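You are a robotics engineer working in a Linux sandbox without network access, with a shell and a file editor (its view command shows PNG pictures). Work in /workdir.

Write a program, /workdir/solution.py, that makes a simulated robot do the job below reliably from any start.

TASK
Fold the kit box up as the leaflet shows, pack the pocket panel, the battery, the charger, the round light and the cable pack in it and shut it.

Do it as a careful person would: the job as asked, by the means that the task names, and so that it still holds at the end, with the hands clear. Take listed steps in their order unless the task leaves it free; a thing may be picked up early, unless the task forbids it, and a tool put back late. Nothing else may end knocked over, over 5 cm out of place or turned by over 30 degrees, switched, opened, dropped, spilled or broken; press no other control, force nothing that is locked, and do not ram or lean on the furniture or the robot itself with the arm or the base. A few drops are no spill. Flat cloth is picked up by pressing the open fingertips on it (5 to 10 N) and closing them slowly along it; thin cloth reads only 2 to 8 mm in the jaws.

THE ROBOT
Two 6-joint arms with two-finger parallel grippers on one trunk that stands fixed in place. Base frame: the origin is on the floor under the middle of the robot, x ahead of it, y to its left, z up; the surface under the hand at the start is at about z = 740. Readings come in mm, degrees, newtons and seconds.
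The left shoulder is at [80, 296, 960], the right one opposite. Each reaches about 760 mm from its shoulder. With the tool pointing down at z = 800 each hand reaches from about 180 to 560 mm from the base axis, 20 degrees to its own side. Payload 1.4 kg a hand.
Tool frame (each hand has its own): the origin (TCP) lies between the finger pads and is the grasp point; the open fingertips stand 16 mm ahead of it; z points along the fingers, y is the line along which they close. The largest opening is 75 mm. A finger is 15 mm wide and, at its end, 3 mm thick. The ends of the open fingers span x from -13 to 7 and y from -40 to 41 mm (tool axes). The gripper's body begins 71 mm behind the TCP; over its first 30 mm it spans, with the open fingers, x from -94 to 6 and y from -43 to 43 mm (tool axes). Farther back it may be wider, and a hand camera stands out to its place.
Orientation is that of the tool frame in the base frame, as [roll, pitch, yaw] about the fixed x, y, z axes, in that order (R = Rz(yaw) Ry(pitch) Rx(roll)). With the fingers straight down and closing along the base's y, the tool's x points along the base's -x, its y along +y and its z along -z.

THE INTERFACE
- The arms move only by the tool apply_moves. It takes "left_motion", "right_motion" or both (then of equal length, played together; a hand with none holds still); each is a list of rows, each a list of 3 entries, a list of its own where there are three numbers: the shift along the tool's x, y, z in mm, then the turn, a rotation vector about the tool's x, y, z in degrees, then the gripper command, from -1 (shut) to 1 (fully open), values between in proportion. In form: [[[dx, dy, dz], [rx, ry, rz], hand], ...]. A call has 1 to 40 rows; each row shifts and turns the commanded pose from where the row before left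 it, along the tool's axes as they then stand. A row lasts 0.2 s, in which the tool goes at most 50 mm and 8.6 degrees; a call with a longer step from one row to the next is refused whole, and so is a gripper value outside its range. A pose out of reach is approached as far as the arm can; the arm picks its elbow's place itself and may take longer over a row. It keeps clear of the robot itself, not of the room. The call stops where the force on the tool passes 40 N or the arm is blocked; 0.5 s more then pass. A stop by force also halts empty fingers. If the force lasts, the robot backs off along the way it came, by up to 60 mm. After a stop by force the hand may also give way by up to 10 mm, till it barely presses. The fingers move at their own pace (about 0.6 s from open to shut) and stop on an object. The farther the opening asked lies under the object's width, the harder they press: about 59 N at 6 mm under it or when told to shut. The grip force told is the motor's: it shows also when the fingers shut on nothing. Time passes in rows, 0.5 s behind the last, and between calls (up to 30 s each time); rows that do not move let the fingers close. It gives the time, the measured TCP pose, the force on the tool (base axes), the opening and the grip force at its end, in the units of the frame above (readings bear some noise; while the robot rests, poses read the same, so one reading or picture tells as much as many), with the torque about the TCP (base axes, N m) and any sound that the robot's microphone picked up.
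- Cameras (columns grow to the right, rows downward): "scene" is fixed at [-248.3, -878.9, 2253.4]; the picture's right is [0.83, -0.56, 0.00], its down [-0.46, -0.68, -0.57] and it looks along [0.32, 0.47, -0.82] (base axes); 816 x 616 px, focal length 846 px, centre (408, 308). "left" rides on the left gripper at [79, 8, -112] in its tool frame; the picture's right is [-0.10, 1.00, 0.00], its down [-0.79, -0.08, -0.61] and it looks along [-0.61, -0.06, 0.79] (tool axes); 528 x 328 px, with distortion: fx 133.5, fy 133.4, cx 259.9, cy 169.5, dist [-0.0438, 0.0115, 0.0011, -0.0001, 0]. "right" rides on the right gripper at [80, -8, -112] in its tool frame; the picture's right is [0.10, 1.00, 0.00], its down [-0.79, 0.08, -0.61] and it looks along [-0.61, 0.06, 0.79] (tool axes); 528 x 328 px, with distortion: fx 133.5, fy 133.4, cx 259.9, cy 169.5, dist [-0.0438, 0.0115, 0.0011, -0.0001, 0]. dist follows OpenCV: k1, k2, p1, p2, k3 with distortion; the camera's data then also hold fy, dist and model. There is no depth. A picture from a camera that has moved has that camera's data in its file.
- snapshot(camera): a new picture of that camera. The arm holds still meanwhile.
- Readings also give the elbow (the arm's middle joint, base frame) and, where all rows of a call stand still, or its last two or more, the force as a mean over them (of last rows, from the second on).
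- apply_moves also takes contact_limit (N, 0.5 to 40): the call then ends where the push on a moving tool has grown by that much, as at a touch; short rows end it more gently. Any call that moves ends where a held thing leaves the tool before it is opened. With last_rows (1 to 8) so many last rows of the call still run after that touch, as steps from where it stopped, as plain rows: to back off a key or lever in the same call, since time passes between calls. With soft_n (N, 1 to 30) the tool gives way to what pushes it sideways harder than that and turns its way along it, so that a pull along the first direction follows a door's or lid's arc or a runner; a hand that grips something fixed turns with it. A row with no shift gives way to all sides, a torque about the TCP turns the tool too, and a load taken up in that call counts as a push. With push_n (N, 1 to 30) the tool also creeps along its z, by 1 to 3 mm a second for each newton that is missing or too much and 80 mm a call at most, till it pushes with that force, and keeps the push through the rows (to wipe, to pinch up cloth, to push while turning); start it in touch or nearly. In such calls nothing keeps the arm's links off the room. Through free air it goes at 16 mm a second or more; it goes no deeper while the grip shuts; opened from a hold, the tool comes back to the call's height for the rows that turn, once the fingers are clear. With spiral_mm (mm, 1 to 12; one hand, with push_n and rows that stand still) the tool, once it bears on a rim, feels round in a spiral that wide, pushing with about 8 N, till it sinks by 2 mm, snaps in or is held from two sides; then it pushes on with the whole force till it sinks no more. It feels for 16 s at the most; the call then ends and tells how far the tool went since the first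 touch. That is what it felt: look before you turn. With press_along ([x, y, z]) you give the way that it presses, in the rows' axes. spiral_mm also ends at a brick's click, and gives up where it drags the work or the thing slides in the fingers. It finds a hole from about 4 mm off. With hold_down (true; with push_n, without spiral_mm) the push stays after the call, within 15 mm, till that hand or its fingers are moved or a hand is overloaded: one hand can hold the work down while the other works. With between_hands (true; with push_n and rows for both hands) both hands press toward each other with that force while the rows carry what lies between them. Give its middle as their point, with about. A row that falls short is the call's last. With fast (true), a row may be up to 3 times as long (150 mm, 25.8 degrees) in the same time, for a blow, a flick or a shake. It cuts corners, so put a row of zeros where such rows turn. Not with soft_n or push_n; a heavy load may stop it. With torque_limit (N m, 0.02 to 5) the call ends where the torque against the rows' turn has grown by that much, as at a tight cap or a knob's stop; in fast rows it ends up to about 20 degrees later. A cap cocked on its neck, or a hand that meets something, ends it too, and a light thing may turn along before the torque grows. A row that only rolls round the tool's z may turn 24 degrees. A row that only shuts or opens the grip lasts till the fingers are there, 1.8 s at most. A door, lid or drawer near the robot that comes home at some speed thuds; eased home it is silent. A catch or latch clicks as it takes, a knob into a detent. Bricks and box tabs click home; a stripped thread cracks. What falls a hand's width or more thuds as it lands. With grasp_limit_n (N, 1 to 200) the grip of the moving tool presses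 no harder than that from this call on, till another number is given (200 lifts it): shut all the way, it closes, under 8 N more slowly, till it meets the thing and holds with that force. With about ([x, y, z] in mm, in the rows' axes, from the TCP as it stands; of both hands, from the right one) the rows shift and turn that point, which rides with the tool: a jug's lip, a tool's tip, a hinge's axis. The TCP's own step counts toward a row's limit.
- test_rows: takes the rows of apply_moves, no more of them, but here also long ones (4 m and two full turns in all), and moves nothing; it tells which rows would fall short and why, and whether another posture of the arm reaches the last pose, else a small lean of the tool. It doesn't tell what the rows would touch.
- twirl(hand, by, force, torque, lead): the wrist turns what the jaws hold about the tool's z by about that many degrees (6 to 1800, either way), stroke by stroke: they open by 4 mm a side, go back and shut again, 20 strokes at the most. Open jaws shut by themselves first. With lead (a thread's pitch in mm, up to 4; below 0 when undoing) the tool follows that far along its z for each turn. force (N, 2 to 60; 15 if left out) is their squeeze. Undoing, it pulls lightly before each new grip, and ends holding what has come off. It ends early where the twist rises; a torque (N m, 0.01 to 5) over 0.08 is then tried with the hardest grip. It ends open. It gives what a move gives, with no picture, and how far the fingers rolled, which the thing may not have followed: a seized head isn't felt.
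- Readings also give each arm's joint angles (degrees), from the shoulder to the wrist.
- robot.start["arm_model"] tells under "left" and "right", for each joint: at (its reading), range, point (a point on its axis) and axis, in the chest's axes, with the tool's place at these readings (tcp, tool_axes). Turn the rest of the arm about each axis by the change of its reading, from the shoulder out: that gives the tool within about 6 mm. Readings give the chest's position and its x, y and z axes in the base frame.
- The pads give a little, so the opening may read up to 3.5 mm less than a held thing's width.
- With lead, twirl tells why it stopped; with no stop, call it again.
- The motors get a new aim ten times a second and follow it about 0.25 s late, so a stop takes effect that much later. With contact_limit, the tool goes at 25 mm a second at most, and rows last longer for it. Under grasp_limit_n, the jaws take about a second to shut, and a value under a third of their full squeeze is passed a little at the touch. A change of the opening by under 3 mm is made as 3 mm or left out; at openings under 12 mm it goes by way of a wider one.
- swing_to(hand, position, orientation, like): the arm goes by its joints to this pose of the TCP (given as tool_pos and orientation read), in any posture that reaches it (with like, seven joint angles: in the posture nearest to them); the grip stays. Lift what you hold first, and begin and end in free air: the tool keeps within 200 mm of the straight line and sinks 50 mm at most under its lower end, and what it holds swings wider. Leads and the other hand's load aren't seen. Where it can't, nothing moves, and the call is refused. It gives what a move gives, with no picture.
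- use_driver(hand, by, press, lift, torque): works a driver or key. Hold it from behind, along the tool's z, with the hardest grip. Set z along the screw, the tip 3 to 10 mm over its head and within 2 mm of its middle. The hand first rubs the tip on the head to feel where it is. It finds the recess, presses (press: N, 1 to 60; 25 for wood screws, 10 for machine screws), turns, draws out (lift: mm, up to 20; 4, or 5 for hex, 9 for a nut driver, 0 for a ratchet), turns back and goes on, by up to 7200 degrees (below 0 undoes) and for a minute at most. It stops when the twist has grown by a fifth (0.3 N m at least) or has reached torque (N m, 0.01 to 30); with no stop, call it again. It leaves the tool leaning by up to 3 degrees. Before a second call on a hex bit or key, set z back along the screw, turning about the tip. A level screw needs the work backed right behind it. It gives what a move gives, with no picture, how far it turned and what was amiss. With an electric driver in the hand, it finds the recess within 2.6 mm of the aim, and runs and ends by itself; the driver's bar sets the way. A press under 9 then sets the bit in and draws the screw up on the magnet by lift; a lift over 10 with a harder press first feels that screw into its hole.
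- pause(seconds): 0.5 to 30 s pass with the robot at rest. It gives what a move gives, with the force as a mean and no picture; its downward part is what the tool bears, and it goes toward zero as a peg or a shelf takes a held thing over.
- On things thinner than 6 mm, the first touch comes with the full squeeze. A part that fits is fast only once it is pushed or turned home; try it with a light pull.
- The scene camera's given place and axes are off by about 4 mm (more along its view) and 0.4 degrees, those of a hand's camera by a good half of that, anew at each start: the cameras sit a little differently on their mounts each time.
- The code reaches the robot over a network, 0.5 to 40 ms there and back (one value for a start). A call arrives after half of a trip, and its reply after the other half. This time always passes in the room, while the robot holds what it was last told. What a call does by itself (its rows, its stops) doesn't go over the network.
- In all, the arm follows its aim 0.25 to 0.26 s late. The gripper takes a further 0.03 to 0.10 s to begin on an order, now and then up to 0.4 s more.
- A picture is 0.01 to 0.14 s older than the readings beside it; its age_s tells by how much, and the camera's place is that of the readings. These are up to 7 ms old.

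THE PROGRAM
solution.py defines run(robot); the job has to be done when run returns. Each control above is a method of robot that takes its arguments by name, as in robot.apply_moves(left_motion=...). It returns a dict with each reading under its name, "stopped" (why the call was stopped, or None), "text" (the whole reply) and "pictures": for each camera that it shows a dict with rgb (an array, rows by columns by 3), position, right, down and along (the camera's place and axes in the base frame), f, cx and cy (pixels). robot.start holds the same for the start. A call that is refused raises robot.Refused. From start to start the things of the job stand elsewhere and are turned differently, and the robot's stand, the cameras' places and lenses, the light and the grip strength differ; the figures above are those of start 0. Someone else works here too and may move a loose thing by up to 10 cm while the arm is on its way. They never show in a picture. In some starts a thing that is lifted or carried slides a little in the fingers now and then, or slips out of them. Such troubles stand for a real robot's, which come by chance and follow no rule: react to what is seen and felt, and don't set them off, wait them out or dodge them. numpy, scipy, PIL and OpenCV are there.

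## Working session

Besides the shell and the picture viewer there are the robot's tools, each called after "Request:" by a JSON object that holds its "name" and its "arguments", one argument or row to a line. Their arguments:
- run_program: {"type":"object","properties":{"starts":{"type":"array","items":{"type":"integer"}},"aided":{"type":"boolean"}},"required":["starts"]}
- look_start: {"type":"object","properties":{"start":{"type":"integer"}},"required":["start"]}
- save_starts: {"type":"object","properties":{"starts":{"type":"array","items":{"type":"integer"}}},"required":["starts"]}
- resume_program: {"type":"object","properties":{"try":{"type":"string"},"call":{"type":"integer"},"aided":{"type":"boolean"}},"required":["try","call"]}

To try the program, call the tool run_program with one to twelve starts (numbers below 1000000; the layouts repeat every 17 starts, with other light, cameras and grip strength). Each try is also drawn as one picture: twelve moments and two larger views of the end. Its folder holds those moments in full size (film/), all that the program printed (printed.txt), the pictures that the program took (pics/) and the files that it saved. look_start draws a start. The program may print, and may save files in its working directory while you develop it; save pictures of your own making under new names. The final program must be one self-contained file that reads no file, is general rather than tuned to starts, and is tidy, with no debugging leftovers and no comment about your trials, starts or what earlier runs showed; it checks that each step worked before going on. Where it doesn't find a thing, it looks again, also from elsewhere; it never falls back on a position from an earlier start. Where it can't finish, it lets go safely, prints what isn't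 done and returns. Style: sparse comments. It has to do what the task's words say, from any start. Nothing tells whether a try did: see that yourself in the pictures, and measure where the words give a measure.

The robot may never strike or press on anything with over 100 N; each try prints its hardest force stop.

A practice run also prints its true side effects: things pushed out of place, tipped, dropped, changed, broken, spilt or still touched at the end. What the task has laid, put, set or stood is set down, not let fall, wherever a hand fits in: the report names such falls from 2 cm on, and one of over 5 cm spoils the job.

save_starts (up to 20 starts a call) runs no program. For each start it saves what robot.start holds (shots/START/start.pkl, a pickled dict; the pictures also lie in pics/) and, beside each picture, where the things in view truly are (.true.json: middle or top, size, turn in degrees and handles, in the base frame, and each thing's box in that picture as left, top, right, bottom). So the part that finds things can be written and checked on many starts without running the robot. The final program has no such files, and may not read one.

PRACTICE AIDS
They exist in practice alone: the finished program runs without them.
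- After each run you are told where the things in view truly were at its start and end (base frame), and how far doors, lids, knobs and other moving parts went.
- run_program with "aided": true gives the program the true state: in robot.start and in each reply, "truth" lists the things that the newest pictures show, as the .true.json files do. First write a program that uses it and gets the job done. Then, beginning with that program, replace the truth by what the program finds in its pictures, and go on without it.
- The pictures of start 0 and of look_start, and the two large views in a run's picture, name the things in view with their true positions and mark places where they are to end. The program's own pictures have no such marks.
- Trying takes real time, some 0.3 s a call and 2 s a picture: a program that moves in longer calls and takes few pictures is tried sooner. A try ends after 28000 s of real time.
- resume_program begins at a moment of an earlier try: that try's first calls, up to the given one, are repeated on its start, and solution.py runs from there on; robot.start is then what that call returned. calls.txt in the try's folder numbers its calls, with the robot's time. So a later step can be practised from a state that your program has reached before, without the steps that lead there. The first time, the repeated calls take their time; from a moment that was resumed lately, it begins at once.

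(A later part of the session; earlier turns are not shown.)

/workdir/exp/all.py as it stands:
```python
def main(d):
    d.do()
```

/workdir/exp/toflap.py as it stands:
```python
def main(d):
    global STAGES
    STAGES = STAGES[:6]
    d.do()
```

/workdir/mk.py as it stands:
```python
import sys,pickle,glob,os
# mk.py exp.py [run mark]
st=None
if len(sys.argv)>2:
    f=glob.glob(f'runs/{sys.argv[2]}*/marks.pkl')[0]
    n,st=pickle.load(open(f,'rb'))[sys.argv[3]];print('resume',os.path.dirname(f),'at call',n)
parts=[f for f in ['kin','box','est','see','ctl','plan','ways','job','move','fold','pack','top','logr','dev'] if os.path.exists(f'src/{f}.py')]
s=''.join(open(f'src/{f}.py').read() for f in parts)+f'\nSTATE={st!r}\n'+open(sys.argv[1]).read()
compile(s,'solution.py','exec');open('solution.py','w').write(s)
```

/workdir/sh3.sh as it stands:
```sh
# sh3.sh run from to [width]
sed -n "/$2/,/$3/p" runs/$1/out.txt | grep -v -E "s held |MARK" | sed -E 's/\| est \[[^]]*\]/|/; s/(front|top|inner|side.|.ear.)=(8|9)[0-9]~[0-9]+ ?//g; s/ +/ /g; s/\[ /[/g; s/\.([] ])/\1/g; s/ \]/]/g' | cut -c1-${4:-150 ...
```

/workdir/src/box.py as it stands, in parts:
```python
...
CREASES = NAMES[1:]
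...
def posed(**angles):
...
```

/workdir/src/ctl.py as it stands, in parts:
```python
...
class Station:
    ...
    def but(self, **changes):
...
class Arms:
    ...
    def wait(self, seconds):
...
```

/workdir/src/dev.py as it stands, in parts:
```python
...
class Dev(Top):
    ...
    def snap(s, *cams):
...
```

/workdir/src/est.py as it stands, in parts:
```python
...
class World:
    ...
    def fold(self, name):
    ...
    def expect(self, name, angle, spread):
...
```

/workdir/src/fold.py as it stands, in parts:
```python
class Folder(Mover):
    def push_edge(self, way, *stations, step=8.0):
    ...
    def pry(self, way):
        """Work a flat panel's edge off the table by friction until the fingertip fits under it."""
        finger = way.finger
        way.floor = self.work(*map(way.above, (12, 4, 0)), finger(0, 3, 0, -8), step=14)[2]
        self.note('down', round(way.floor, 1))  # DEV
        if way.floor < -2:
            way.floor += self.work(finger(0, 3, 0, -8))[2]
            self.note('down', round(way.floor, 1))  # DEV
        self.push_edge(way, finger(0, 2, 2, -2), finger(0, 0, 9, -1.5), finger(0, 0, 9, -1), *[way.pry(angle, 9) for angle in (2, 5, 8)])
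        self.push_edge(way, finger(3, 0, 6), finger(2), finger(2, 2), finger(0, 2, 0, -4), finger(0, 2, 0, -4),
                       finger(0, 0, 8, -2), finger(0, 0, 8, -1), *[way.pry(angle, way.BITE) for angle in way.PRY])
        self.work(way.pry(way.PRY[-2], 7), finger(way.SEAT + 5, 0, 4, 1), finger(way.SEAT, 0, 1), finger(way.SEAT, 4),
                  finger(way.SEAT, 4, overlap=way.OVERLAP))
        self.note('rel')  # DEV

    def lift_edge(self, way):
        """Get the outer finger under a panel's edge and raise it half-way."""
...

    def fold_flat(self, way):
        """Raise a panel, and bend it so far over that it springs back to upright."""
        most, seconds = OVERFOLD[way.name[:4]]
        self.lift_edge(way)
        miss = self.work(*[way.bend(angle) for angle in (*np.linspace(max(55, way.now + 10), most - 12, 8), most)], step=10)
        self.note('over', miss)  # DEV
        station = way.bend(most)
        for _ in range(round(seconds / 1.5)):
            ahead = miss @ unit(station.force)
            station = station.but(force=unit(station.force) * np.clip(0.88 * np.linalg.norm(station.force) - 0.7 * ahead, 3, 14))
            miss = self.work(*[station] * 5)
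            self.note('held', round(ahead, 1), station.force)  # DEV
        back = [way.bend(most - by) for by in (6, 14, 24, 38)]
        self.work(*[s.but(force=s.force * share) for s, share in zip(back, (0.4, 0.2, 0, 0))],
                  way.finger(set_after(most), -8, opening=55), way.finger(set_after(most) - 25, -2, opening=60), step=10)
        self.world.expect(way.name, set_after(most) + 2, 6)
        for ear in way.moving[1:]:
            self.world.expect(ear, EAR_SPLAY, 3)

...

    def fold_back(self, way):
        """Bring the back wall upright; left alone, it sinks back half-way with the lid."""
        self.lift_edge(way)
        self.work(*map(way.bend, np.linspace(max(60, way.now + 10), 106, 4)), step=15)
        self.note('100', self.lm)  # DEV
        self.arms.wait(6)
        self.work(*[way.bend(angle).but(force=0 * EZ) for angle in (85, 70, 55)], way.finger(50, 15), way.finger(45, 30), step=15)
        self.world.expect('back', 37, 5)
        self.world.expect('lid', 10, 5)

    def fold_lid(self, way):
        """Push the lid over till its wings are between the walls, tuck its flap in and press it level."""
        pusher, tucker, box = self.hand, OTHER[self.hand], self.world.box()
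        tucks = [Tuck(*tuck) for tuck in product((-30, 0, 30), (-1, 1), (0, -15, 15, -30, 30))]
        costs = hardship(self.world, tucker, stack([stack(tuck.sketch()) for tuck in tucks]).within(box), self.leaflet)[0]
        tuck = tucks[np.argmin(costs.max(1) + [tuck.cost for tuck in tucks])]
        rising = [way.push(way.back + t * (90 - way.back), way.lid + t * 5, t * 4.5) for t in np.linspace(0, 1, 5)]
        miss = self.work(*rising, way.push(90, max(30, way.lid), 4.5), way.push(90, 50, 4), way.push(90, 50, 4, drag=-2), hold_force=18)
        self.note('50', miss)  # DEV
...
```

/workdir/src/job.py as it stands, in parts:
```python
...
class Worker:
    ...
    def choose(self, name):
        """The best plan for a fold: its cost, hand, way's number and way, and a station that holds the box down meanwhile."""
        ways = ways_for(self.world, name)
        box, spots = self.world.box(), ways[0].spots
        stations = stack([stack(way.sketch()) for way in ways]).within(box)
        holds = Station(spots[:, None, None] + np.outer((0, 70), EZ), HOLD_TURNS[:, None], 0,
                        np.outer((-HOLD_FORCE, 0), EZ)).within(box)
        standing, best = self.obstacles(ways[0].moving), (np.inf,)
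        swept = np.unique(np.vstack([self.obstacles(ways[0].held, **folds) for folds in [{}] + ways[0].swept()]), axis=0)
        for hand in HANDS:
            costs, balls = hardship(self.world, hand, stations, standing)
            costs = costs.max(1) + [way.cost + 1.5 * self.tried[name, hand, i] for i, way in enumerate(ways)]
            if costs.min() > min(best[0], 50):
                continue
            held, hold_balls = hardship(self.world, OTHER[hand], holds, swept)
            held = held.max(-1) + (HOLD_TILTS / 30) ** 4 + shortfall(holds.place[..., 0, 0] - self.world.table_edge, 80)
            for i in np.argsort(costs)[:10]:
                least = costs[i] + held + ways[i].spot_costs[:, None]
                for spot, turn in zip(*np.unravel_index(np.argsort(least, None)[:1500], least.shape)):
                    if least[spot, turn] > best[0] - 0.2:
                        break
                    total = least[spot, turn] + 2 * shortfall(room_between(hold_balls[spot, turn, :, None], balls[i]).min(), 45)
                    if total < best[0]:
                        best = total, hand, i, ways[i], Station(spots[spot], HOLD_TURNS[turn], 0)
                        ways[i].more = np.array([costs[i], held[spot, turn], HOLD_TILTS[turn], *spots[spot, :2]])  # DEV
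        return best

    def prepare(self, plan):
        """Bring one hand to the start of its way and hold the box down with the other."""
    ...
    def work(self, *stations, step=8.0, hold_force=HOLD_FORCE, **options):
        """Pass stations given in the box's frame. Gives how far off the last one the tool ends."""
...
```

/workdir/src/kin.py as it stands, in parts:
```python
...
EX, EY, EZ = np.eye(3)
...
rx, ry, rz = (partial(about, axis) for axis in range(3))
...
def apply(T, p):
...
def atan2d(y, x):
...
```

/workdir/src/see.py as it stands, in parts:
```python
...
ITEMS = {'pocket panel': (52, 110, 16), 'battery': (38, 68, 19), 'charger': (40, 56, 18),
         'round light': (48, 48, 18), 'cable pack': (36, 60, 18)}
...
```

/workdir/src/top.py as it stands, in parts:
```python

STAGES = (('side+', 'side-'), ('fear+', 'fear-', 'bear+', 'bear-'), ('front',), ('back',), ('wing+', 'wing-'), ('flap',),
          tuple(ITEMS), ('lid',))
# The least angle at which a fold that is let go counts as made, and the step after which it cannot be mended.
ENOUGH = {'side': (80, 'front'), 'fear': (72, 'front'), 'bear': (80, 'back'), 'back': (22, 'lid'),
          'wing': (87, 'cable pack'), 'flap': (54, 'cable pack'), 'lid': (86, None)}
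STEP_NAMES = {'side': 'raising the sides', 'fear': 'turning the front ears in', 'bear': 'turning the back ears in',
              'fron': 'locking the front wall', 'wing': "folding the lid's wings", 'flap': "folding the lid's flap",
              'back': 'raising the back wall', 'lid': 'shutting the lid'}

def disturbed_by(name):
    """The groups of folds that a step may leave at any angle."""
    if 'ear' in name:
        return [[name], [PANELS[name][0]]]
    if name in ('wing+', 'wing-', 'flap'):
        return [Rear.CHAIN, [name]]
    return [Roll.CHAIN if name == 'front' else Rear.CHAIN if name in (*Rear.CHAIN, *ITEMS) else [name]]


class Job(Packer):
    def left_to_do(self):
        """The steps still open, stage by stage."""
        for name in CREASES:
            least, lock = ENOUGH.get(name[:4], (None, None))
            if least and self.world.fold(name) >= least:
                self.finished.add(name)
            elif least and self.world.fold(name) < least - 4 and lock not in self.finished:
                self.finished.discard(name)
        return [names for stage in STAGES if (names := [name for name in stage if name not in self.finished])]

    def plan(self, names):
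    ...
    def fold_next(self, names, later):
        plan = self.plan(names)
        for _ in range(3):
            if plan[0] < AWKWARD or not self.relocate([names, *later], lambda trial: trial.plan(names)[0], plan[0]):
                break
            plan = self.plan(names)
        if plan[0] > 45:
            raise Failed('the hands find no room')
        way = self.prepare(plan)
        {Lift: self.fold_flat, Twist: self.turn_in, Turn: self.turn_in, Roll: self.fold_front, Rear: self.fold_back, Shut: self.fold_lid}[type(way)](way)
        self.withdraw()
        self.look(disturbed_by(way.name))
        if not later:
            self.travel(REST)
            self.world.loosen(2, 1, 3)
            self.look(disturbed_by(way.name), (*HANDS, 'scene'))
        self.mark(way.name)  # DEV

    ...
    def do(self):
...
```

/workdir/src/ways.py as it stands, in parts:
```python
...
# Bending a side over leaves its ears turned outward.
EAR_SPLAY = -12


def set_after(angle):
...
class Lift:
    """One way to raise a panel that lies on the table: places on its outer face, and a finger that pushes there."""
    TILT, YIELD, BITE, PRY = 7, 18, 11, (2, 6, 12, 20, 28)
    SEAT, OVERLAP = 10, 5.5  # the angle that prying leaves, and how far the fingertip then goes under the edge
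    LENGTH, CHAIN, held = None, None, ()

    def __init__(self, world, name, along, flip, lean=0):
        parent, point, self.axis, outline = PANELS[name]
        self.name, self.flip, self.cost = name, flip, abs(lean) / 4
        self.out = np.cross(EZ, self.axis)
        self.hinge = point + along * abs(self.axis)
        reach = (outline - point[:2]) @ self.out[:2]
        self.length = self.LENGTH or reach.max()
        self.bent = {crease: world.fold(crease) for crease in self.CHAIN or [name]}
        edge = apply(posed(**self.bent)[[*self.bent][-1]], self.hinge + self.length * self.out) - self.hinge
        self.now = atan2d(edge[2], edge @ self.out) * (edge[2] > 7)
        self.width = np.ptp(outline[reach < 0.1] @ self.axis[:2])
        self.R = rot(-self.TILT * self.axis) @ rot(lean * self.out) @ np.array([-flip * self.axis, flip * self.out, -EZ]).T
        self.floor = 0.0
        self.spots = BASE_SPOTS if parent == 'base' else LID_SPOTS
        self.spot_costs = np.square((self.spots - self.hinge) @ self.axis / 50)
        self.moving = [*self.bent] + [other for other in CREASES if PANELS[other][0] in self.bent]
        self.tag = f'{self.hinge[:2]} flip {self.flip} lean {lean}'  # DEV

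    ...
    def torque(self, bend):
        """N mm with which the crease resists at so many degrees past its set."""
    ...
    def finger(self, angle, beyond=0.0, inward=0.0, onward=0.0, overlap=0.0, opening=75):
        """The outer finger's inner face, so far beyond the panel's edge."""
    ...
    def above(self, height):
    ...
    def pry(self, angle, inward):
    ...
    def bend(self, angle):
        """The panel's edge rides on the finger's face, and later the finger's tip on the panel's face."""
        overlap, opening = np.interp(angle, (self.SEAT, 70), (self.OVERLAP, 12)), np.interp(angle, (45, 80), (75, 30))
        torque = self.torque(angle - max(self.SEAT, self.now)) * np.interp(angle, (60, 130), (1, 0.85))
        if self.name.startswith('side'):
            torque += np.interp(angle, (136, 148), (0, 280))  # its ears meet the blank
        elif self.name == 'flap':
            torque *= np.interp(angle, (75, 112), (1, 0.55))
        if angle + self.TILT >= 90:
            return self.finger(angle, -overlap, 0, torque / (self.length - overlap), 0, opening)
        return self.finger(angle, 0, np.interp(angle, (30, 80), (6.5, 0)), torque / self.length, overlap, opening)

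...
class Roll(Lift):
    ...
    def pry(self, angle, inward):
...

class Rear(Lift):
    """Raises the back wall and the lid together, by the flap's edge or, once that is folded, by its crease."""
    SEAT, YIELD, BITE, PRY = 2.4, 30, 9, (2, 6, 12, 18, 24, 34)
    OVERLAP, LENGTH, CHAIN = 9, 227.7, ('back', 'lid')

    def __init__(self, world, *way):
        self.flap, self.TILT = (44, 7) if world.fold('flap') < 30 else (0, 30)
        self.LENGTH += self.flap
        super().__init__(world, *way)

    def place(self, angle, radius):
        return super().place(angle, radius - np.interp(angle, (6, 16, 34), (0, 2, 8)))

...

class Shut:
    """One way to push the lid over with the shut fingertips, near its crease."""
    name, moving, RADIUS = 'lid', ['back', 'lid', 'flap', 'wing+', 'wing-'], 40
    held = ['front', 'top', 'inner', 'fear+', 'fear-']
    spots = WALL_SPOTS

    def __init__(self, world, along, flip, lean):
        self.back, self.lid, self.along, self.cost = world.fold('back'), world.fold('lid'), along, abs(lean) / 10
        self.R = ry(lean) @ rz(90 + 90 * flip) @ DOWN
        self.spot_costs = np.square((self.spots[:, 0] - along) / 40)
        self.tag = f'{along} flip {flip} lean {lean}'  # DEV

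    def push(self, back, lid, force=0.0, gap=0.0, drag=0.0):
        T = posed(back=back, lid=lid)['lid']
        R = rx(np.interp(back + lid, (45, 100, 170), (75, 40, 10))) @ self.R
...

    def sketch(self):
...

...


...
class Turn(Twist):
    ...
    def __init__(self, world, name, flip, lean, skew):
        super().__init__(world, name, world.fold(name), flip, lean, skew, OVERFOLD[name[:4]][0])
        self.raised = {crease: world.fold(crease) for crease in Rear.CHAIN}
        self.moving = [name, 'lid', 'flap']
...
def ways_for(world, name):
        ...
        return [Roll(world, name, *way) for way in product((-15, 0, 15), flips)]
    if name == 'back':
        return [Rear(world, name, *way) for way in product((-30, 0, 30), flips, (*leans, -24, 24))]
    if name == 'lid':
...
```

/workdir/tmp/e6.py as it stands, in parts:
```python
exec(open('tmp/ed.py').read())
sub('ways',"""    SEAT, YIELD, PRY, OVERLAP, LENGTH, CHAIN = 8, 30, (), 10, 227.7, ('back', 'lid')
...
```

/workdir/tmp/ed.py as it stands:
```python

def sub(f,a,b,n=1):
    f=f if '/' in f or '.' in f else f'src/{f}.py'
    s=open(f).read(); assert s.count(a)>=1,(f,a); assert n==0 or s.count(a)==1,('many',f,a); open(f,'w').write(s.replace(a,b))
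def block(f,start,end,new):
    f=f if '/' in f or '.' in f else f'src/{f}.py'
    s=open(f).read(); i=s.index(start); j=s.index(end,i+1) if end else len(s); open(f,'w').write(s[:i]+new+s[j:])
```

```bash
cd /workdir && python3 - <<'E'
exec(open('tmp/ed.py').read())
sub('ways',"radius - np.interp(angle, (6, 16, 34), (0, 2, 8)))","radius - 0.011 * min(angle, 34) ** 2)")
E
cat > exp/pry.py <<'E'
def main(d):
    way = d.prepare(d.plan(['back'])); finger = way.finger
    way.floor = d.work(*map(way.above, (12, 4, 0)), finger(0, 3, 0, -8), step=14)[2]
    d.push_edge(way, finger(0, 2, 2, -2), finger(0, 0, 9, -1.5), finger(0, 0, 9, -1), *[way.pry(angle, 9) for angle in (2, 5, 8)])
    d.push_edge(way, finger(3, 0, 6), finger(2), finger(2, 2), finger(0, 2, 0, -4), finger(0, 2, 0, -4), finger(0, 0, 8, -2), finger(0, 0, 8, -1))
    for a in (2, 6, 12, 18, 24, 29, 34):
        m = d.work(way.pry(a, 9)); d.snap(d.hand); d.note(a, m)
    d.work(way.pry(way.PRY[-2], 7), finger(way.SEAT + 5, 0, 4, 1), finger(way.SEAT, 0, 1), finger(way.SEAT, 4))
    d.snap(d.hand); d.note('rel')
E
python3 mk.py exp/pry.py 061_start75 front
```

```text
resume runs/061_start75 at call 138
```

Request:
{"name": "resume_program", "arguments": {
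  "try": "061_start75",
  "call": 138,
  "aided": true
}}

```text
start 75: the program ran to its end; ended at 360 s after 23 calls; force stops 0; side effects: kb box is still touched; picture: runs/073_start75/film.png
truly, at the start (base frame, mm): kit box middle [473.0, 50.0, 741.0], turned 179.0 degrees; pocket panel middle [641.0, -399.0, 748.0], turned 122.0 degrees; kit box inside top [473.0, 48.0, 743.0], turned 179.0 degrees; battery middle [412.0, -360.0, 749.0], turned -60.0 degrees; charger middle [467.0, 505.0, 749.0], turned 126.0 degrees; round light middle [622.0, 303.0, 749.0], turned -10.0 degrees; cable pack middle [352.0, 330.0, 749.0], turned -107.0 degrees; kit box right back ear middle [343.0, -65.0, 741.0], turned to 0.0 degrees (shut 90.0, open 0.0); kit box right front ear middle [348.0, 170.0, 741.0], turned to -0.0 degrees (shut 90.0, open 0.0); kit box right lid wing middle [350.0, -182.0, 741.0], turned to 0.0 degrees (shut 90.0, open 0.0); kit box inner wall middle [477.0, 227.0, 741.0], turned to -0.0 degrees (shut 90.0, open 0.0); kit box wall top middle [477.0, 198.0, 741.0], turned to -0.0 degrees (shut 90.0, open 0.0); kit box back wall middle [471.0, -68.0, 741.0], turned to -0.0 degrees (shut 90.0, open 0.0); kit box front wall middle [476.0, 168.0, 741.0], turned to -0.0 degrees (shut 90.0, open 0.0); kit box lid middle [468.0, -181.0, 741.0], turned to 0.0 degrees (shut 90.0, open 0.0); kit box right side middle [345.0, 53.0, 741.0], turned to 0.0 degrees (shut 90.0, open 0.0)
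truly, at the end (base frame, mm): kit box middle [378.0, 68.0, 741.0], turned 172.0 degrees; pocket panel middle [641.0, -399.0, 748.0], turned 122.0 degrees; kit box inside top [378.0, 66.0, 743.0], turned 172.0 degrees; battery middle [412.0, -360.0, 749.0], turned -60.0 degrees; charger middle [467.0, 505.0, 749.0], turned 126.0 degrees; round light middle [622.0, 303.0, 749.0], turned -10.0 degrees; cable pack middle [352.0, 330.0, 749.0], turned -107.0 degrees; kit box lid flap middle [329.0, -268.0, 749.0], turned to 0.7 degrees (shut 90.0, open 0.0); kit box inner wall middle [390.0, 152.0, 769.0], turned to 94.3 degrees (shut 90.0, open 0.0); kit box front wall middle [391.0, 159.0, 768.0], turned to 89.5 degrees (shut 90.0, open 0.0); kit box wall top middle [391.0, 156.0, 795.0], turned to 84.9 degrees (shut 90.0, open 0.0); kit box left front ear middle [463.0, 145.0, 769.0], turned to 89.6 degrees (shut 90.0, open 0.0); kit box left side middle [479.0, 53.0, 768.0], turned to 88.9 degrees (shut 90.0, open 0.0); kit box lid middle [344.0, -161.0, 745.0], turned to 2.3 degrees (shut 90.0, open 0.0); kit box right side middle [277.0, 83.0, 768.0], turned to 88.9 degrees (shut 90.0, open 0.0); kit box right lid wing middle [227.0, -147.0, 745.0], turned to 0.2 degrees (shut 90.0, open 0.0)
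truly, parts that move: kit box right back ear turns from 90 (shut) to 0 (open) degrees: 0 at the start, 0 to 94.8 on the way, 94.8 at the end; kit box right front ear turns from 90 (shut) to 0 (open) degrees: -0 at the start, -0 to 89.6 on the way, 89.6 at the end; kit box right lid wing turns from 90 (shut) to 0 (open) degrees: 0 at the start, 0 to 0.2 on the way, 0.2 at the end; kit box inner wall turns from 90 (shut) to 0 (open) degrees: -0 at the start, -0 to 94.3 on the way, 94.3 at the end; kit box wall top turns from 90 (shut) to 0 (open) degrees: -0 at the start, -0 to 84.9 on the way, 84.9 at the end; kit box back wall turns from 90 (shut) to 0 (open) degrees: -0 at the start, -0 to 0.1 on the way, 0 at the end; kit box front wall turns from 90 (shut) to 0 (open) degrees: -0 at the start, -0 to 89.5 on the way, 89.5 at the end; kit box lid turns from 90 (shut) to 0 (open) degrees: 0 at the start, -0.1 to 24.1 on the way, 2.3 at the end
```

```bash
cd /workdir && sh sh3.sh 073_start75 "MARK cal" "real" 130
```

```text
(no output)
```

```bash
cd /workdir && sh sh3.sh 073_start75 "PLAN" "real" 130
```

```text
PLAN back right [-30 -91.5] flip -1 lean 0 cost 4.7 [0 0.1 15 0 30]
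336s look [270, 258] #141 b378,68,-8 FW=90 iw=94 lbe=95 ls=89 rbe=95 rfe=90 rs=89 wt=85 | 
339s hold [3.2 1.3 -1.4] #142 b378,68,-8 F [1.2 0.7 0.4] w75
344s edge [0.4 -1.3 -1.3] #144 b378,68,-8 l=6 F [-0.1 -7.4 -1.1] w75
347s edge [1.7 -0.1 0.1] #145 b378,68,-8 l=-0 F [0.9 -8.9 2.1] w75
348s 2 [1.7 -0.4 -0.8] #147 b378,68,-8 lfe=90 l=1 F [1.7 -9.7 -0.5] w75
349s 6 [1.5 -0.5 -0.4] #149 b378,68,-8 l=5 F [0.1 -10.3 -0.3] w75
350s 12 [1.8 -1.9 -0.9] #151 b378,68,-8 l=9 F [-0.4 -8.7 -0.6] w75
352s 18 [1.7 -3.1 -1.8] #153 b378,68,-8 l=14 lf=4 F [-0.3 -8.9 0.8] w75
353s 24 [1.4 -2.7 -0.8] #155 b378,68,-8 l=24 F [-0.4 -8.4 2.8] w75
354s 29 [8 29.2 -1.6] #157 b378,68,-8 l=3 F [0.9 -1.3 -1] w75
355s 34 [9.5 31.1 -0.7] #159 b378,68,-8 F [-1.4 -1.3 -1] w75
360s rel #161 b378,68,-8 lf=1 F [-0.1 -0 0] w75
real 48 cpu 6
```

```bash
cd /workdir && cat > tmp/slips.py <<'E'
import glob,re,sys,collections
C=collections.Counter()
for f in sorted(glob.glob('runs/*/out.txt')):
    n=int(f[5:8])
    if n<int(sys.argv[1]): continue
    for blk in open(f).read().split('PLAN ')[1:]:
        L=blk.split('\n');name=L[0].split()[0][:4]
        if name not in sys.argv[2].split(','): continue
        cut=[i for i,l in enumerate(L) if 'slipped' in l]
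        C[name,'all']+=1
        if cut:
            e=[l for l in L[:cut[0]] if ' edge ' in l];d=[l.split()[2] for l in L[:cut[0]] if ' down ' in l]
            C[name,len(e)]+=1
            print(f[5:-8],re.sub(r' +',' ',L[0])[:44],d,' / '.join(re.sub(r' +',' ',re.sub(r'.*edge |#\d+ b\S+| w75','',l)) for l in e)[:140])
print(dict(C))
E
python3 tmp/slips.py 57 side,fron
```

```text
058_start51 side+ right [101.5 -35. ] flip -1 lean 12 co ['0.9'] [-1.9 1.3 -0.7] ls=5 F [ 9.2 -1.3 -2.4] / [-29.9 -3.8 -3. ] F [-1. 3.1 0.4]
058_start52 side+ right [101.5 -70. ] flip 1 lean 0 cost ['0.3'] [ 0. -1.8 -5.2] ls=2 F [ 9.3 -0.3 -0.8] / [-58.7 -7. -5.2] ls=0 F [ 1.9 1. -0.7]
058_start52 side+ right [101.5 -70. ] flip 1 lean 0 cost ['0.3'] [-0.3 0.3 -2.2] ls=5 F [11.2 -0.3 -1.5] / [-60.9 -7.6 -2.8] ls=0 F [-3.6 -2.5 1. ]
058_start52 side+ right [101.5 -70. ] flip 1 lean 0 cost ['0.3'] [-0.9 -1.2 -3.2] ls=4 F [13.1 2.5 -1. ] / [-58.3 -7.7 -3.1] ls=2 F [ 5. 1.4 -1. ]
059_start62 side- right [-101.5 0. ] flip 1 lean -12 cos ['1.3'] [ 0.9 -1.2 -0.5] rs=6 F [-9.7 -1.6 -2.6] / [51.4 10.9 9.5] rs=0 F [ 3. 3. -0.7]
059_start64 side- left [-101.5 0. ] flip 1 lean 0 cost 3 ['0.0'] [ 0.6 -0.2 1.1] rs=8 F [-9.9 0.2 -3. ] / [50.9 -8.6 10.8] rs=5 F [ 2.4 -0.9 -0. ]
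069_start108 side- right [-101.5 70. ] flip 1 lean 0 cost ['-0.4'] [-0.6 -2.4 -2.6] rs=5 F [-10.2 0.8 -2.2] / [68. 4.6 -2.9] rs=3 F [-0.6 -0. 0.1]
069_start82 side- left [-101.5 0. ] flip 1 lean 0 cost 1 ['0.0'] [ 0.1 1.6 -0.3] rs=7 F [-9.5 0.5 -2.8] / [72.4 5.8 13.8] rs=3 F [ 0.3 -0.3 -0.1]
{('side', 'all'): 65, ('side', 2): 8, ('fron', 'all'): 31}
```

```bash
cd /workdir && python3 - <<'E'
exec(open('tmp/ed.py').read())
block('fold',"        self.push_edge(way, finger(0, 2, 2, -2)","        self.note('rel')",'''        for most in way.STROKES:
            bite, last = 9 if most == way.STROKES[0] else way.BITE, most == way.STROKES[-1]
            rising = [way.pry(angle, bite) for angle in (2, 6, 12, 20, 28) if angle < most - 2] + [way.pry(most, bite)]
            self.push_edge(way, finger(0, 2, 2, -3), finger(0, 0, 8.5, -2), finger(0, 0, 8.5, -1), *rising)
            sinking = [way.pry(0.7 * most, 7), finger(0.5 * most, 0, 4, 1)]
            if last:
                self.work(*sinking, finger(way.SEAT, 0, 1), finger(way.SEAT, 4), finger(way.SEAT, 4, overlap=way.OVERLAP))
            else:
                self.work(*sinking, finger(2, 0, 2), finger(2), finger(2, 2), *[finger(0, 2, 0, -4)] * 2)
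                self.snap(self.hand); self.note('seat')  # DEV
''')
sub('fold','''"""Work a flat panel's edge off the table by friction until the fingertip fits under it."""''','''"""Work a flat panel's edge off the table by friction, stroke by stroke, until the fingertip fits under it."""''')
sub('ways',"TILT, YIELD, BITE, PRY = 7, 18, 11, (2, 6, 12, 20, 28)","TILT, YIELD, BITE, STROKES = 7, 18, 11, (8, 17, 28)")
sub('ways',"SEAT, YIELD, BITE, PRY = 2.4, 30, 9, (2, 6, 12, 18, 24, 34)","SEAT, YIELD, BITE, STROKES = 2.4, 30, 9, (17, 24, 32)")
E
cat > exp/back.py <<'E'
def main(d):
    global STAGES
    STAGES = STAGES[:4]
    d.do()
E
python3 mk.py exp/back.py 061_start75 front
```

```text
resume runs/061_start75 at call 138
```

Request:
{"name": "resume_program", "arguments": {
  "try": "061_start75",
  "call": 138,
  "aided": true
}}

```text
start 75: the program ran to its end; ended at 400 s after 24 calls; force stops 0; side effects: none; picture: runs/074_start75/film.png
truly, at the start (base frame, mm): kit box middle [473.0, 50.0, 741.0], turned 179.0 degrees; pocket panel middle [641.0, -399.0, 748.0], turned 122.0 degrees; kit box inside top [473.0, 48.0, 743.0], turned 179.0 degrees; battery middle [412.0, -360.0, 749.0], turned -60.0 degrees; charger middle [467.0, 505.0, 749.0], turned 126.0 degrees; round light middle [622.0, 303.0, 749.0], turned -10.0 degrees; cable pack middle [352.0, 330.0, 749.0], turned -107.0 degrees; kit box right back ear middle [343.0, -65.0, 741.0], turned to 0.0 degrees (shut 90.0, open 0.0); kit box right front ear middle [348.0, 170.0, 741.0], turned to -0.0 degrees (shut 90.0, open 0.0); kit box right lid wing middle [350.0, -182.0, 741.0], turned to 0.0 degrees (shut 90.0, open 0.0); kit box inner wall middle [477.0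, 227.0, 741.0], turned to -0.0 degrees (shut 90.0, open 0.0); kit box wall top middle [477.0, 198.0, 741.0], turned to -0.0 degrees (shut 90.0, open 0.0); kit box back wall middle [471.0, -68.0, 741.0], turned to -0.0 degrees (shut 90.0, open 0.0); kit box front wall middle [476.0, 168.0, 741.0], turned to -0.0 degrees (shut 90.0, open 0.0); kit box lid middle [468.0, -181.0, 741.0], turned to 0.0 degrees (shut 90.0, open 0.0); kit box right side middle [345.0, 53.0, 741.0], turned to 0.0 degrees (shut 90.0, open 0.0)
truly, at the end (base frame, mm): kit box middle [378.0, 68.0, 741.0], turned 172.0 degrees; pocket panel middle [641.0, -399.0, 748.0], turned 122.0 degrees; kit box inside top [378.0, 67.0, 743.0], turned 172.0 degrees; battery middle [412.0, -360.0, 749.0], turned -60.0 degrees; charger middle [467.0, 505.0, 749.0], turned 126.0 degrees; round light middle [622.0, 303.0, 749.0], turned -10.0 degrees; cable pack middle [352.0, 330.0, 749.0], turned -107.0 degrees; kit box lid flap middle [342.0, -178.0, 926.0], turned to 1.1 degrees (shut 90.0, open 0.0); kit box wall top middle [391.0, 156.0, 795.0], turned to 84.8 degrees (shut 90.0, open 0.0); kit box lid middle [351.0, -118.0, 837.0], turned to 28.8 degrees (shut 90.0, open 0.0); kit box front wall middle [391.0, 159.0, 768.0], turned to 89.5 degrees (shut 90.0, open 0.0); kit box inner wall middle [390.0, 152.0, 769.0], turned to 94.4 degrees (shut 90.0, open 0.0); kit box left lid wing middle [467.0, -137.0, 840.0], turned to 0.2 degrees (shut 90.0, open 0.0); kit box right lid wing middle [234.0, -103.0, 840.0], turned to 0.0 degrees (shut 90.0, open 0.0); kit box left front ear middle [463.0, 145.0, 769.0], turned to 89.6 degrees (shut 90.0, open 0.0); kit box right side middle [277.0, 83.0, 768.0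], turned to 88.9 degrees (shut 90.0, open 0.0)
truly, parts that move: kit box right back ear turns from 90 (shut) to 0 (open) degrees: 0 at the start, 0 to 94.8 on the way, 94.8 at the end; kit box right front ear turns from 90 (shut) to 0 (open) degrees: -0 at the start, -0 to 89.6 on the way, 89.6 at the end; kit box right lid wing turns from 90 (shut) to 0 (open) degrees: 0 at the start, 0 to 0 on the way, 0 at the end; kit box inner wall turns from 90 (shut) to 0 (open) degrees: -0 at the start, -0 to 94.4 on the way, 94.4 at the end; kit box wall top turns from 90 (shut) to 0 (open) degrees: -0 at the start, -0 to 84.9 on the way, 84.8 at the end; kit box back wall turns from 90 (shut) to 0 (open) degrees: -0 at the start, -0 to 60.9 on the way, 60.9 at the end; kit box front wall turns from 90 (shut) to 0 (open) degrees: -0 at the start, -0 to 89.5 on the way, 89.5 at the end; kit box lid turns from 90 (shut) to 0 (open) degrees: 0 at the start, -0.1 to 59 on the way, 28.8 at the end
```

```bash
cd /workdir && sh sh3.sh 074_start75 "PLAN" "real" 130; python3 - <<'E'
import pickle
log=pickle.load(open('/workdir/runs/074_start75/log.pkl','rb'))
print([(i+138,t['now']) for i,l in enumerate(log) for t in l[2].get('truth',[]) if t['name']=='kit box lid'])
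E
```

```text
PLAN back right [-30 -91.5] flip -1 lean 0 cost 4.7 [0 0.1 15 0 30]
336s look [266, 258] #141 b378,68,-8 FW=90 iw=94 lbe=95 ls=89 rbe=95 rfe=90 rs=89 wt=85 | 
339s hold [2.8 1.5 -1.5] #142 b378,68,-8 F [0.7 0.5 -1.6] w75
341s down 0.5 #143 b378,68,-8 F [-0.8 0.3 9.8] w75
345s edge [-0.4 -3.5 -2.6] #144 b378,68,-8 l=13 lf=3 F [0.5 -9.6 0.9] w75
349s seat #146 b378,68,-8 lfe=90 l=-0 lf=1 F [2.9 -0.2 8.7] w75
354s edge [1.9 -3.1 -1.6] #147 b378,68,-8 l=24 lf=4 F [1.1 -9 0.7] w75
358s seat #149 b378,68,-8 l=3 lf=1 F [-0.7 0.1 6] w75
364s edge [2.4 10.9 -1.9] #150 b378,68,-8 l=39 lf=3 F [0.6 -4.4 2.1] w75
369s rel #151 b378,68,-8 l=4 lf=1 F [0.5 -0.2 1.4] w75
377s edge [0.4 -0.5 0.8] #152 b378,68,-8 l=39 F [0.7 -0.6 -2.2] w75
380s 100 [2 2 1.1] #153 b378,68,-8 BW=61 l=59 F [-1.5 -3.9 -0.5] w75
394s look [151, 314] #158 b378,68,-8 l=29 | back=26~1 lid=29~1 
400s look [210, 49, 338] #162 b378,68,-8 | back=26~1 lid=29~1 
real 102 cpu 12
[(138, -0.1), (139, -0.1), (140, -0.1), (141, -0.1), (142, -0.1), (143, -0.1), (144, 13.0), (145, -0.0), (146, -0.0), (147, 24.1), (148, 2.6), (149, 2.6), (150, 39.3), (151, 4.1), (152, 38.9), (153, 59.0), (154, 59.0), (156, 28.8), (157, 28.8), (158, 28.8), (159, 28.8), (160, 28.8), (161, 28.8), (162, 28.8)]
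```

```bash
cd /workdir && python3 - <<'E'
exec(open('tmp/ed.py').read())
block('ways','class Rear(Lift):','class Shut:','''class Lip(Lift):
    """Bends the flap's edge up just enough for a finger to get under the lid."""

    def sketch(self):
        return [self.above(25), self.above(0), self.pry(self.now, self.BITE), self.bend(22), self.bend(45)]

    def swept(self):
        return [{self.name: 45}]


class Rear(Lift):
    """Raises the back wall and the lid together, from under the flap."""
    YIELD, OVERLAP, LENGTH, CHAIN = 30, 9, 271.7, (*LID_CREASES, 'flap')

    def __init__(self, *way):
        super().__init__(*way)
        self.length = np.linalg.norm(self.edge)

    def bend(self, angle):
        """The finger leans in under the edge, then draws outward so that the lid stays straight."""
        onward, inward = self.torque(angle) / 225, np.interp(angle, (5, 15, 45), (2, 1, -1))
        overlap = np.interp(angle - self.now, (2, 27, 100), (self.OVERLAP, 62, 72))
        tilt = np.interp(angle, (5, 20, 45, 85), (self.TILT, 50, 50, 30))
        beyond, overlap = (-overlap, 0) if angle + tilt >= 90 else (0, overlap)
        return self.finger(angle, beyond, inward, onward, overlap).but(R=rx(tilt - self.TILT) @ self.R)

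    def leave(self, angle, beyond):
        return self.finger(angle, beyond).but(R=self.bend(angle).R)

    def sketch(self):
        return [self.above(45), self.above(0), *map(self.bend, (22, 45, 70, 104)), self.leave(45, 20)]

    def swept(self):
        return [dict(back=90, lid=25)]


''')
sub('ways',"""        edge = apply(posed(**self.bent)[[*self.bent][-1]], self.hinge + self.length * self.out) - self.hinge
        self.now = atan2d(edge[2], edge @ self.out) * (edge[2] > 7)""","""        self.edge = apply(posed(**self.bent)[[*self.bent][-1]], self.hinge + self.length * self.out) - self.hinge
        self.now = atan2d(self.edge[2], self.edge @ self.out) * (self.edge[2] > 7)""")
sub('ways',"EAR_SPLAY = -12\n","EAR_SPLAY = -12\nLID_CREASES = 'back', 'lid'\n")
sub('ways',"for crease in Rear.CHAIN}","for crease in LID_CREASES}")
sub('ways',"""        if self.name.startswith('side'):
            torque += np.interp(angle, (136, 148), (0, 280))  # its ears meet the blank
        elif self.name == 'flap':
            torque *= np.interp(angle, (75, 112), (1, 0.55))
""","""        torque += np.interp(angle, (136, 148), (0, 280))  # a side's ears meet the blank
""")
sub('ways',"    if name == 'back':\n","    if name == 'lip':\n        return [Lip(world, 'flap', *way) for way in product((-50, -25, 0, 25, 50), flips, leans)]\n    if name == 'back':\n")
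sub('job',"self.tried[name, hand, i]","self.tried[way.name, hand, i]")
sub('fold',"                self.snap(self.hand); self.note('seat')  # DEV\n","                self.note('seat')  # DEV\n")
sub('fold','def fold_flat(self, way):\n        """Raise a panel,','def fold_side(self, way):\n        """Raise a side,')
block('fold','    def fold_back','    def fold_lid','''    def lift_lip(self, way):
        self.lift_edge(way)
        self.work(way.finger(25, 0, 2, 1, way.OVERLAP), way.finger(15, 8))
        self.world.expect(way.name, 17, 5)

    def fold_back(self, way):
        """Bring the back wall upright; left alone, it sinks back half-way with the lid."""
        self.lift_edge(way)
        self.work(*map(way.bend, np.linspace(max(60, way.now + 10), 104, 4)), step=15)
        self.note('100', self.lm)  # DEV
        self.arms.wait(8)
        self.work(*[way.bend(angle).but(force=0 * EZ) for angle in (85, 70, 55)], way.leave(50, 10), way.leave(45, 20),
                  step=15)
        self.world.expect('back', 40, 5)
        self.world.expect('lid', 5, 5)

''')
sub('top',"('front',), ('back',),","('front',), ('lip',), ('back',),")
sub('top',"'back': (22, 'lid'),\n","'lip': (13, 'back'), 'back': (22, 'lid'),\n")
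sub('top',"Lift: self.fold_flat,","Lift: self.fold_side, Lip: self.lift_lip,")
sub('top',"return [Rear.CHAIN, [name]]","return [LID_CREASES, [name]]")
sub('top',"Rear.CHAIN if name in (*Rear.CHAIN, *ITEMS) else [name]]","LID_CREASES if name in (*LID_CREASES, *ITEMS) else ['flap' if name == 'lip' else name]]")
sub('top',"'back': 'raising the back wall',","'lip': 'raising the back wall', 'back': 'raising the back wall',")
block('top',"        for name in CREASES:\n            least","        return [names for stage","""        angles = {name: self.world.fold(name) for name in CREASES if name[:4] in ENOUGH}
        angles['lip'] = sum(angles[name] for name in Rear.CHAIN)
        for name, angle in angles.items():
            least, lock = ENOUGH[name[:4]]
            if angle >= least:
                self.finished.add(name)
            elif angle < least - 4 and lock not in self.finished:
                self.finished.discard(name)
""")
E
python3 mk.py exp/back.py 061_start75 front
```

```text
resume runs/061_start75 at call 138
```

Request:
{"name": "resume_program", "arguments": {
  "try": "061_start75",
  "call": 138,
  "aided": true
}}

```text
start 75: the program ran to its end; ended at 394 s after 36 calls; force stops 0; side effects: none; picture: runs/075_start75/film.png
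truly, at the start (base frame, mm): kit box middle [473.0, 50.0, 741.0], turned 179.0 degrees; pocket panel middle [641.0, -399.0, 748.0], turned 122.0 degrees; kit box inside top [473.0, 48.0, 743.0], turned 179.0 degrees; battery middle [412.0, -360.0, 749.0], turned -60.0 degrees; charger middle [467.0, 505.0, 749.0], turned 126.0 degrees; round light middle [622.0, 303.0, 749.0], turned -10.0 degrees; cable pack middle [352.0, 330.0, 749.0], turned -107.0 degrees; kit box right back ear middle [343.0, -65.0, 741.0], turned to 0.0 degrees (shut 90.0, open 0.0); kit box right front ear middle [348.0, 170.0, 741.0], turned to -0.0 degrees (shut 90.0, open 0.0); kit box right lid wing middle [350.0, -182.0, 741.0], turned to 0.0 degrees (shut 90.0, open 0.0); kit box inner wall middle [477.0, 227.0, 741.0], turned to -0.0 degrees (shut 90.0, open 0.0); kit box wall top middle [477.0, 198.0, 741.0], turned to -0.0 degrees (shut 90.0, open 0.0); kit box back wall middle [471.0, -68.0, 741.0], turned to -0.0 degrees (shut 90.0, open 0.0); kit box front wall middle [476.0, 168.0, 741.0], turned to -0.0 degrees (shut 90.0, open 0.0); kit box lid middle [468.0, -181.0, 741.0], turned to 0.0 degrees (shut 90.0, open 0.0); kit box right side middle [345.0, 53.0, 741.0], turned to 0.0 degrees (shut 90.0, open 0.0)
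truly, at the end (base frame, mm): kit box middle [378.0, 68.0, 742.0], turned 172.0 degrees; pocket panel middle [641.0, -399.0, 748.0], turned 122.0 degrees; kit box inside top [378.0, 67.0, 743.0], turned 172.0 degrees; battery middle [412.0, -360.0, 749.0], turned -60.0 degrees; charger middle [467.0, 505.0, 749.0], turned 126.0 degrees; round light middle [622.0, 303.0, 749.0], turned -10.0 degrees; cable pack middle [352.0, 330.0, 749.0], turned -107.0 degrees; kit box lid flap middle [329.0, -267.0, 748.0], turned to 17.5 degrees (shut 90.0, open 0.0); kit box wall top middle [391.0, 156.0, 795.0], turned to 84.9 degrees (shut 90.0, open 0.0); kit box front wall middle [391.0, 159.0, 768.0], turned to 89.5 degrees (shut 90.0, open 0.0); kit box lid middle [345.0, -161.0, 741.0], turned to 0.0 degrees (shut 90.0, open 0.0); kit box inner wall middle [390.0, 152.0, 769.0], turned to 94.3 degrees (shut 90.0, open 0.0); kit box left lid wing middle [461.0, -181.0, 742.0], turned to 0.2 degrees (shut 90.0, open 0.0); kit box right lid wing middle [228.0, -147.0, 742.0], turned to 0.2 degrees (shut 90.0, open 0.0); kit box left front ear middle [462.0, 145.0, 769.0], turned to 89.6 degrees (shut 90.0, open 0.0); kit box right side middle [277.0, 83.0, 768.0], turned to 88.9 degrees (shut 90.0, open 0.0)
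truly, parts that move: kit box right back ear turns from 90 (shut) to 0 (open) degrees: 0 at the start, 0 to 94.8 on the way, 94.8 at the end; kit box right front ear turns from 90 (shut) to 0 (open) degrees: -0 at the start, -0 to 89.6 on the way, 89.6 at the end; kit box right lid wing turns from 90 (shut) to 0 (open) degrees: 0 at the start, 0 to 0.2 on the way, 0.2 at the end; kit box inner wall turns from 90 (shut) to 0 (open) degrees: -0 at the start, -0 to 94.3 on the way, 94.3 at the end; kit box wall top turns from 90 (shut) to 0 (open) degrees: -0 at the start, -0 to 84.9 on the way, 84.9 at the end; kit box back wall turns from 90 (shut) to 0 (open) degrees: -0 at the start, -0.1 to 0.1 on the way, -0.1 at the end; kit box front wall turns from 90 (shut) to 0 (open) degrees: -0 at the start, -0 to 89.5 on the way, 89.5 at the end; kit box lid turns from 90 (shut) to 0 (open) degrees: 0 at the start, -0.1 to 0.1 on the way, 0 at the end
```

```bash
cd /workdir && sh sh3.sh 075_start75 "PLAN" "real" 110
```

```text
PLAN flap right [-25 -317.7] flip -1 lean 0 cost 0.2 [0 0.2 15 -30 -200]
335s look [237, 213] #141 b378,68,-8 FW=90 iw=94 lbe=95 ls=89 rbe=95 rs=89 wt=85 | 
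338s hold [1 1.8 -1] #142 b378,68,-8 F [1.3 0.9 0.2] w75
340s down 0.4 #143 b378,68,-8 F [-0.4 -0.1 7.3] w75
342s edge [0.8 -0.4 -0.7] #144 b378,68,-8 lf=7 F [-0.4 -9.5 -2.4] w75
344s seat #145 b378,68,-8 lf=0 F [-1.7 0.2 2.5] w75
346s edge [1.8 -0.9 0.4] #146 b378,68,-8 lf=18 F [1.5 -11.5 -1.3] w75
348s seat #147 b378,68,-8 lf=-0 F [0.3 1.7 17.1] w74
350s edge [6.8 44.4 2] #148 b378,68,-8 lf=2 F [2.9 -1.5 -0.6] w75
Trying again, as the finger slipped over the edge.
357s look [174, 315, 265] #154 b378,68,-8 rfe=90 | 
PLAN flap right [0 -317.7] flip -1 lean 0 cost 0.1 [0 0.1 15 0 -200]
364s look [252, 171] #157 b378,68,-8 | 
367s hold [2 2 -1.2] #158 b378,68,-8 F [-0.4 0.1 0.5] w75
369s down -0.2 #159 b378,68,-8 F [1.1 -0.5 10.4] w75
371s edge [1.5 -0.7 0.3] #160 b378,68,-8 lf=10 F [2.1 -9.7 -0.9] w75
373s seat #161 b378,68,-8 lf=3 F [-0.6 0.2 3.7] w75
375s edge [1.7 -0.8 -0.8] #162 b378,68,-8 lf=19 F [1.3 -12.7 -2.2] w75
377s seat #163 b378,68,-8 lf=6 F [3.1 0.7 4.8] w75
380s edge [2.1 0.9 -1] #164 b378,68,-8 lf=34 F [-0.8 -11.9 1] w75
381s rel #165 b378,68,-8 lf=13 F [-2.3 0.1 1.2] w75
384s edge [1.6 -3.1 0.1] #166 b378,68,-8 lf=41 F [-0.2 -8.3 1.5] w75
387s look [233, 222] #170 b378,68,-8 lf=18 | flap=18~1 
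394s look [213, 170, 342] #174 b378,68,-8 lfe=90 | flap=17~1 
real 97 cpu 16
```

```bash
cd /workdir && python3 - <<'E'
exec(open('tmp/ed.py').read())
block('fold',"        for most in way.STROKES:","        self.note('rel')",'''        for most in way.STROKES:
            bite, rest = np.interp(most, (8, 17), (9, way.BITE)), np.interp(most, (12, 28), (2, way.SEAT))
            self.push_edge(way, *[finger(0, 3, 0, -4)] * 2, finger(0, 2, 2, -2), finger(0, 0, 9, -1.5),
                           finger(0, 0, 9, -1), *[way.pry(angle, bite) for angle in (2, 5, 8, 12, 17, 23, 28) if angle <= most])
            self.work(way.pry(0.7 * most, 8), finger(rest + 2, 0, 6), finger(rest, 0, 1), *[finger(rest, 5)] * 2)
            self.note('seat', self.lm)  # DEV
        self.work(finger(way.SEAT, 4, overlap=way.OVERLAP))
''')
E
sed -i 's/:4\]/:5]/' exp/back.py; sed -i 's/:6\]/:7]/' exp/toflap.py; python3 mk.py exp/back.py 061_start75 front
```

```text
resume runs/061_start75 at call 138
```

Request:
{"name": "resume_program", "arguments": {
  "try": "061_start75",
  "call": 138,
  "aided": true
}}

```text
start 75: the program ran to its end; ended at 409 s after 33 calls; force stops 0; side effects: none; picture: runs/076_start75/film.png
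truly, at the start (base frame, mm): kit box middle [473.0, 50.0, 741.0], turned 179.0 degrees; pocket panel middle [641.0, -399.0, 748.0], turned 122.0 degrees; kit box inside top [473.0, 48.0, 743.0], turned 179.0 degrees; battery middle [412.0, -360.0, 749.0], turned -60.0 degrees; charger middle [467.0, 505.0, 749.0], turned 126.0 degrees; round light middle [622.0, 303.0, 749.0], turned -10.0 degrees; cable pack middle [352.0, 330.0, 749.0], turned -107.0 degrees; kit box right back ear middle [343.0, -65.0, 741.0], turned to 0.0 degrees (shut 90.0, open 0.0); kit box right front ear middle [348.0, 170.0, 741.0], turned to -0.0 degrees (shut 90.0, open 0.0); kit box right lid wing middle [350.0, -182.0, 741.0], turned to 0.0 degrees (shut 90.0, open 0.0); kit box inner wall middle [477.0, 227.0, 741.0], turned to -0.0 degrees (shut 90.0, open 0.0); kit box wall top middle [477.0, 198.0, 741.0], turned to -0.0 degrees (shut 90.0, open 0.0); kit box back wall middle [471.0, -68.0, 741.0], turned to -0.0 degrees (shut 90.0, open 0.0); kit box front wall middle [476.0, 168.0, 741.0], turned to -0.0 degrees (shut 90.0, open 0.0); kit box lid middle [468.0, -181.0, 741.0], turned to 0.0 degrees (shut 90.0, open 0.0); kit box right side middle [345.0, 53.0, 741.0], turned to 0.0 degrees (shut 90.0, open 0.0)
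truly, at the end (base frame, mm): kit box middle [378.0, 68.0, 741.0], turned 172.0 degrees; pocket panel middle [641.0, -399.0, 748.0], turned 122.0 degrees; kit box inside top [378.0, 66.0, 743.0], turned 172.0 degrees; battery middle [412.0, -360.0, 749.0], turned -60.0 degrees; charger middle [467.0, 505.0, 749.0], turned 126.0 degrees; round light middle [622.0, 303.0, 749.0], turned -10.0 degrees; cable pack middle [352.0, 330.0, 749.0], turned -107.0 degrees; kit box lid flap middle [341.0, -187.0, 923.0], turned to 19.1 degrees (shut 90.0, open 0.0); kit box wall top middle [391.0, 156.0, 795.0], turned to 84.9 degrees (shut 90.0, open 0.0); kit box lid middle [351.0, -121.0, 839.0], turned to 7.7 degrees (shut 90.0, open 0.0); kit box front wall middle [391.0, 159.0, 768.0], turned to 89.5 degrees (shut 90.0, open 0.0); kit box inner wall middle [390.0, 152.0, 769.0], turned to 94.3 degrees (shut 90.0, open 0.0); kit box right lid wing middle [234.0, -106.0, 842.0], turned to 0.2 degrees (shut 90.0, open 0.0); kit box left lid wing middle [467.0, -140.0, 842.0], turned to 0.2 degrees (shut 90.0, open 0.0); kit box left front ear middle [463.0, 145.0, 769.0], turned to 89.6 degrees (shut 90.0, open 0.0); kit box right side middle [277.0, 82.0, 768.0], turned to 88.9 degrees (shut 90.0, open 0.0)
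truly, parts that move: kit box right back ear turns from 90 (shut) to 0 (open) degrees: 0 at the start, 0 to 94.8 on the way, 94.8 at the end; kit box right front ear turns from 90 (shut) to 0 (open) degrees: -0 at the start, -0 to 89.6 on the way, 89.6 at the end; kit box right lid wing turns from 90 (shut) to 0 (open) degrees: 0 at the start, 0 to 0.2 on the way, 0.2 at the end; kit box inner wall turns from 90 (shut) to 0 (open) degrees: -0 at the start, -0 to 94.3 on the way, 94.3 at the end; kit box wall top turns from 90 (shut) to 0 (open) degrees: -0 at the start, -0 to 84.9 on the way, 84.9 at the end; kit box back wall turns from 90 (shut) to 0 (open) degrees: -0 at the start, -0.1 to 90.6 on the way, 39.9 at the end; kit box front wall turns from 90 (shut) to 0 (open) degrees: -0 at the start, -0 to 89.5 on the way, 89.5 at the end; kit box lid turns from 90 (shut) to 0 (open) degrees: 0 at the start, -0.1 to 22.7 on the way, 7.7 at the end
```

```bash
cd /workdir && sh sh3.sh 076_start75 "PLAN" "real" 100 | grep -v hold
```

```text
PLAN flap right [-25 -317.7] flip -1 lean 0 cost 0.2 [0 0.2 15 -30 -200]
336s look [240, 209] #141 b378,68,-8 FW=90 iw=94 lbe=95 ls=89 rbe=95 rs=89 wt=85 | 
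341s down 0.4 #143 b378,68,-8 F [0.8 0.8 9] w75
343s edge [0.5 -0.6 -0.1] #144 b378,68,-8 lf=8 F [1.9 -9.9 -2.4] w75
345s seat [1.1 1.7 1] #145 b378,68,-8 lf=1 F [0.1 0.6 0.1] w75
348s edge [3.5 -0.7 0.6] #146 b378,68,-8 lf=19 F [1 -11.8 -2.7] w75
349s seat [-0.4 1.6 0.9] #147 b378,68,-8 lf=6 F [1.1 0.6 -1.5] w75
352s edge [2.4 1.8 0.3] #148 b378,68,-8 lf=35 F [-0.1 -11.8 0.9] w75
354s seat [-0.7 0.5 -0.5] #149 b378,68,-8 lf=14 F [1.2 0.3 -1.1] w75
355s rel #150 b378,68,-8 F [-0.4 -0.2 0.2] w75
357s edge [0.9 -0.5 1.2] #151 b378,68,-8 lf=45 F [1 -7.8 2.2] w75
361s look [242, 247] #155 b378,68,-8 lf=19 | flap=19~1 
PLAN back right [-30 -91.5] flip -1 lean 0 cost 3.8 [0 0.1 15 0 30]
369s look [260, 288] #158 b378,68,-8 rfe=90 | flap=19~0 
382s edge [-0.5 0.4 1.5] #161 b378,68,-8 l=23 F [0.3 -1.3 -2.2] w75
386s 100 [0.2 3.7 4.8] #162 b378,68,-8 BW=90 l=20 F [-1.5 -2 -1.3] w75
REGAIN [158, 212] [150, 236] [378 68 -8] [('lid', 13)]
401s look [150, 236] #167 b378,68,-8 BW=40 | back=36~1 lid=13~1 flap=17~1 
408s look [210, 33, 338] #171 b378,68,-8 lfe=90 l=8 | back=39~1 lid=8~1 flap=18~1 
real 102 cpu 18
```

```bash
cd /workdir && python3 - <<'E'
exec(open('tmp/ed.py').read())
block('fold','    def lift_lip','    def fold_back','''    def lift_lip(self, way):
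        self.world.expect(way.name, 12, 6)
        self.pry(way)

''')
sub('ways',"self.pry(self.now, self.BITE), self.bend(22), self.bend(45)]","self.pry(0, self.BITE), self.pry(28, self.BITE)]")
sub('top',"'lip': (13, 'back')","'lip': (10.5, 'back')")
E
python3 mk.py exp/all.py
```

```text
(no output)
```

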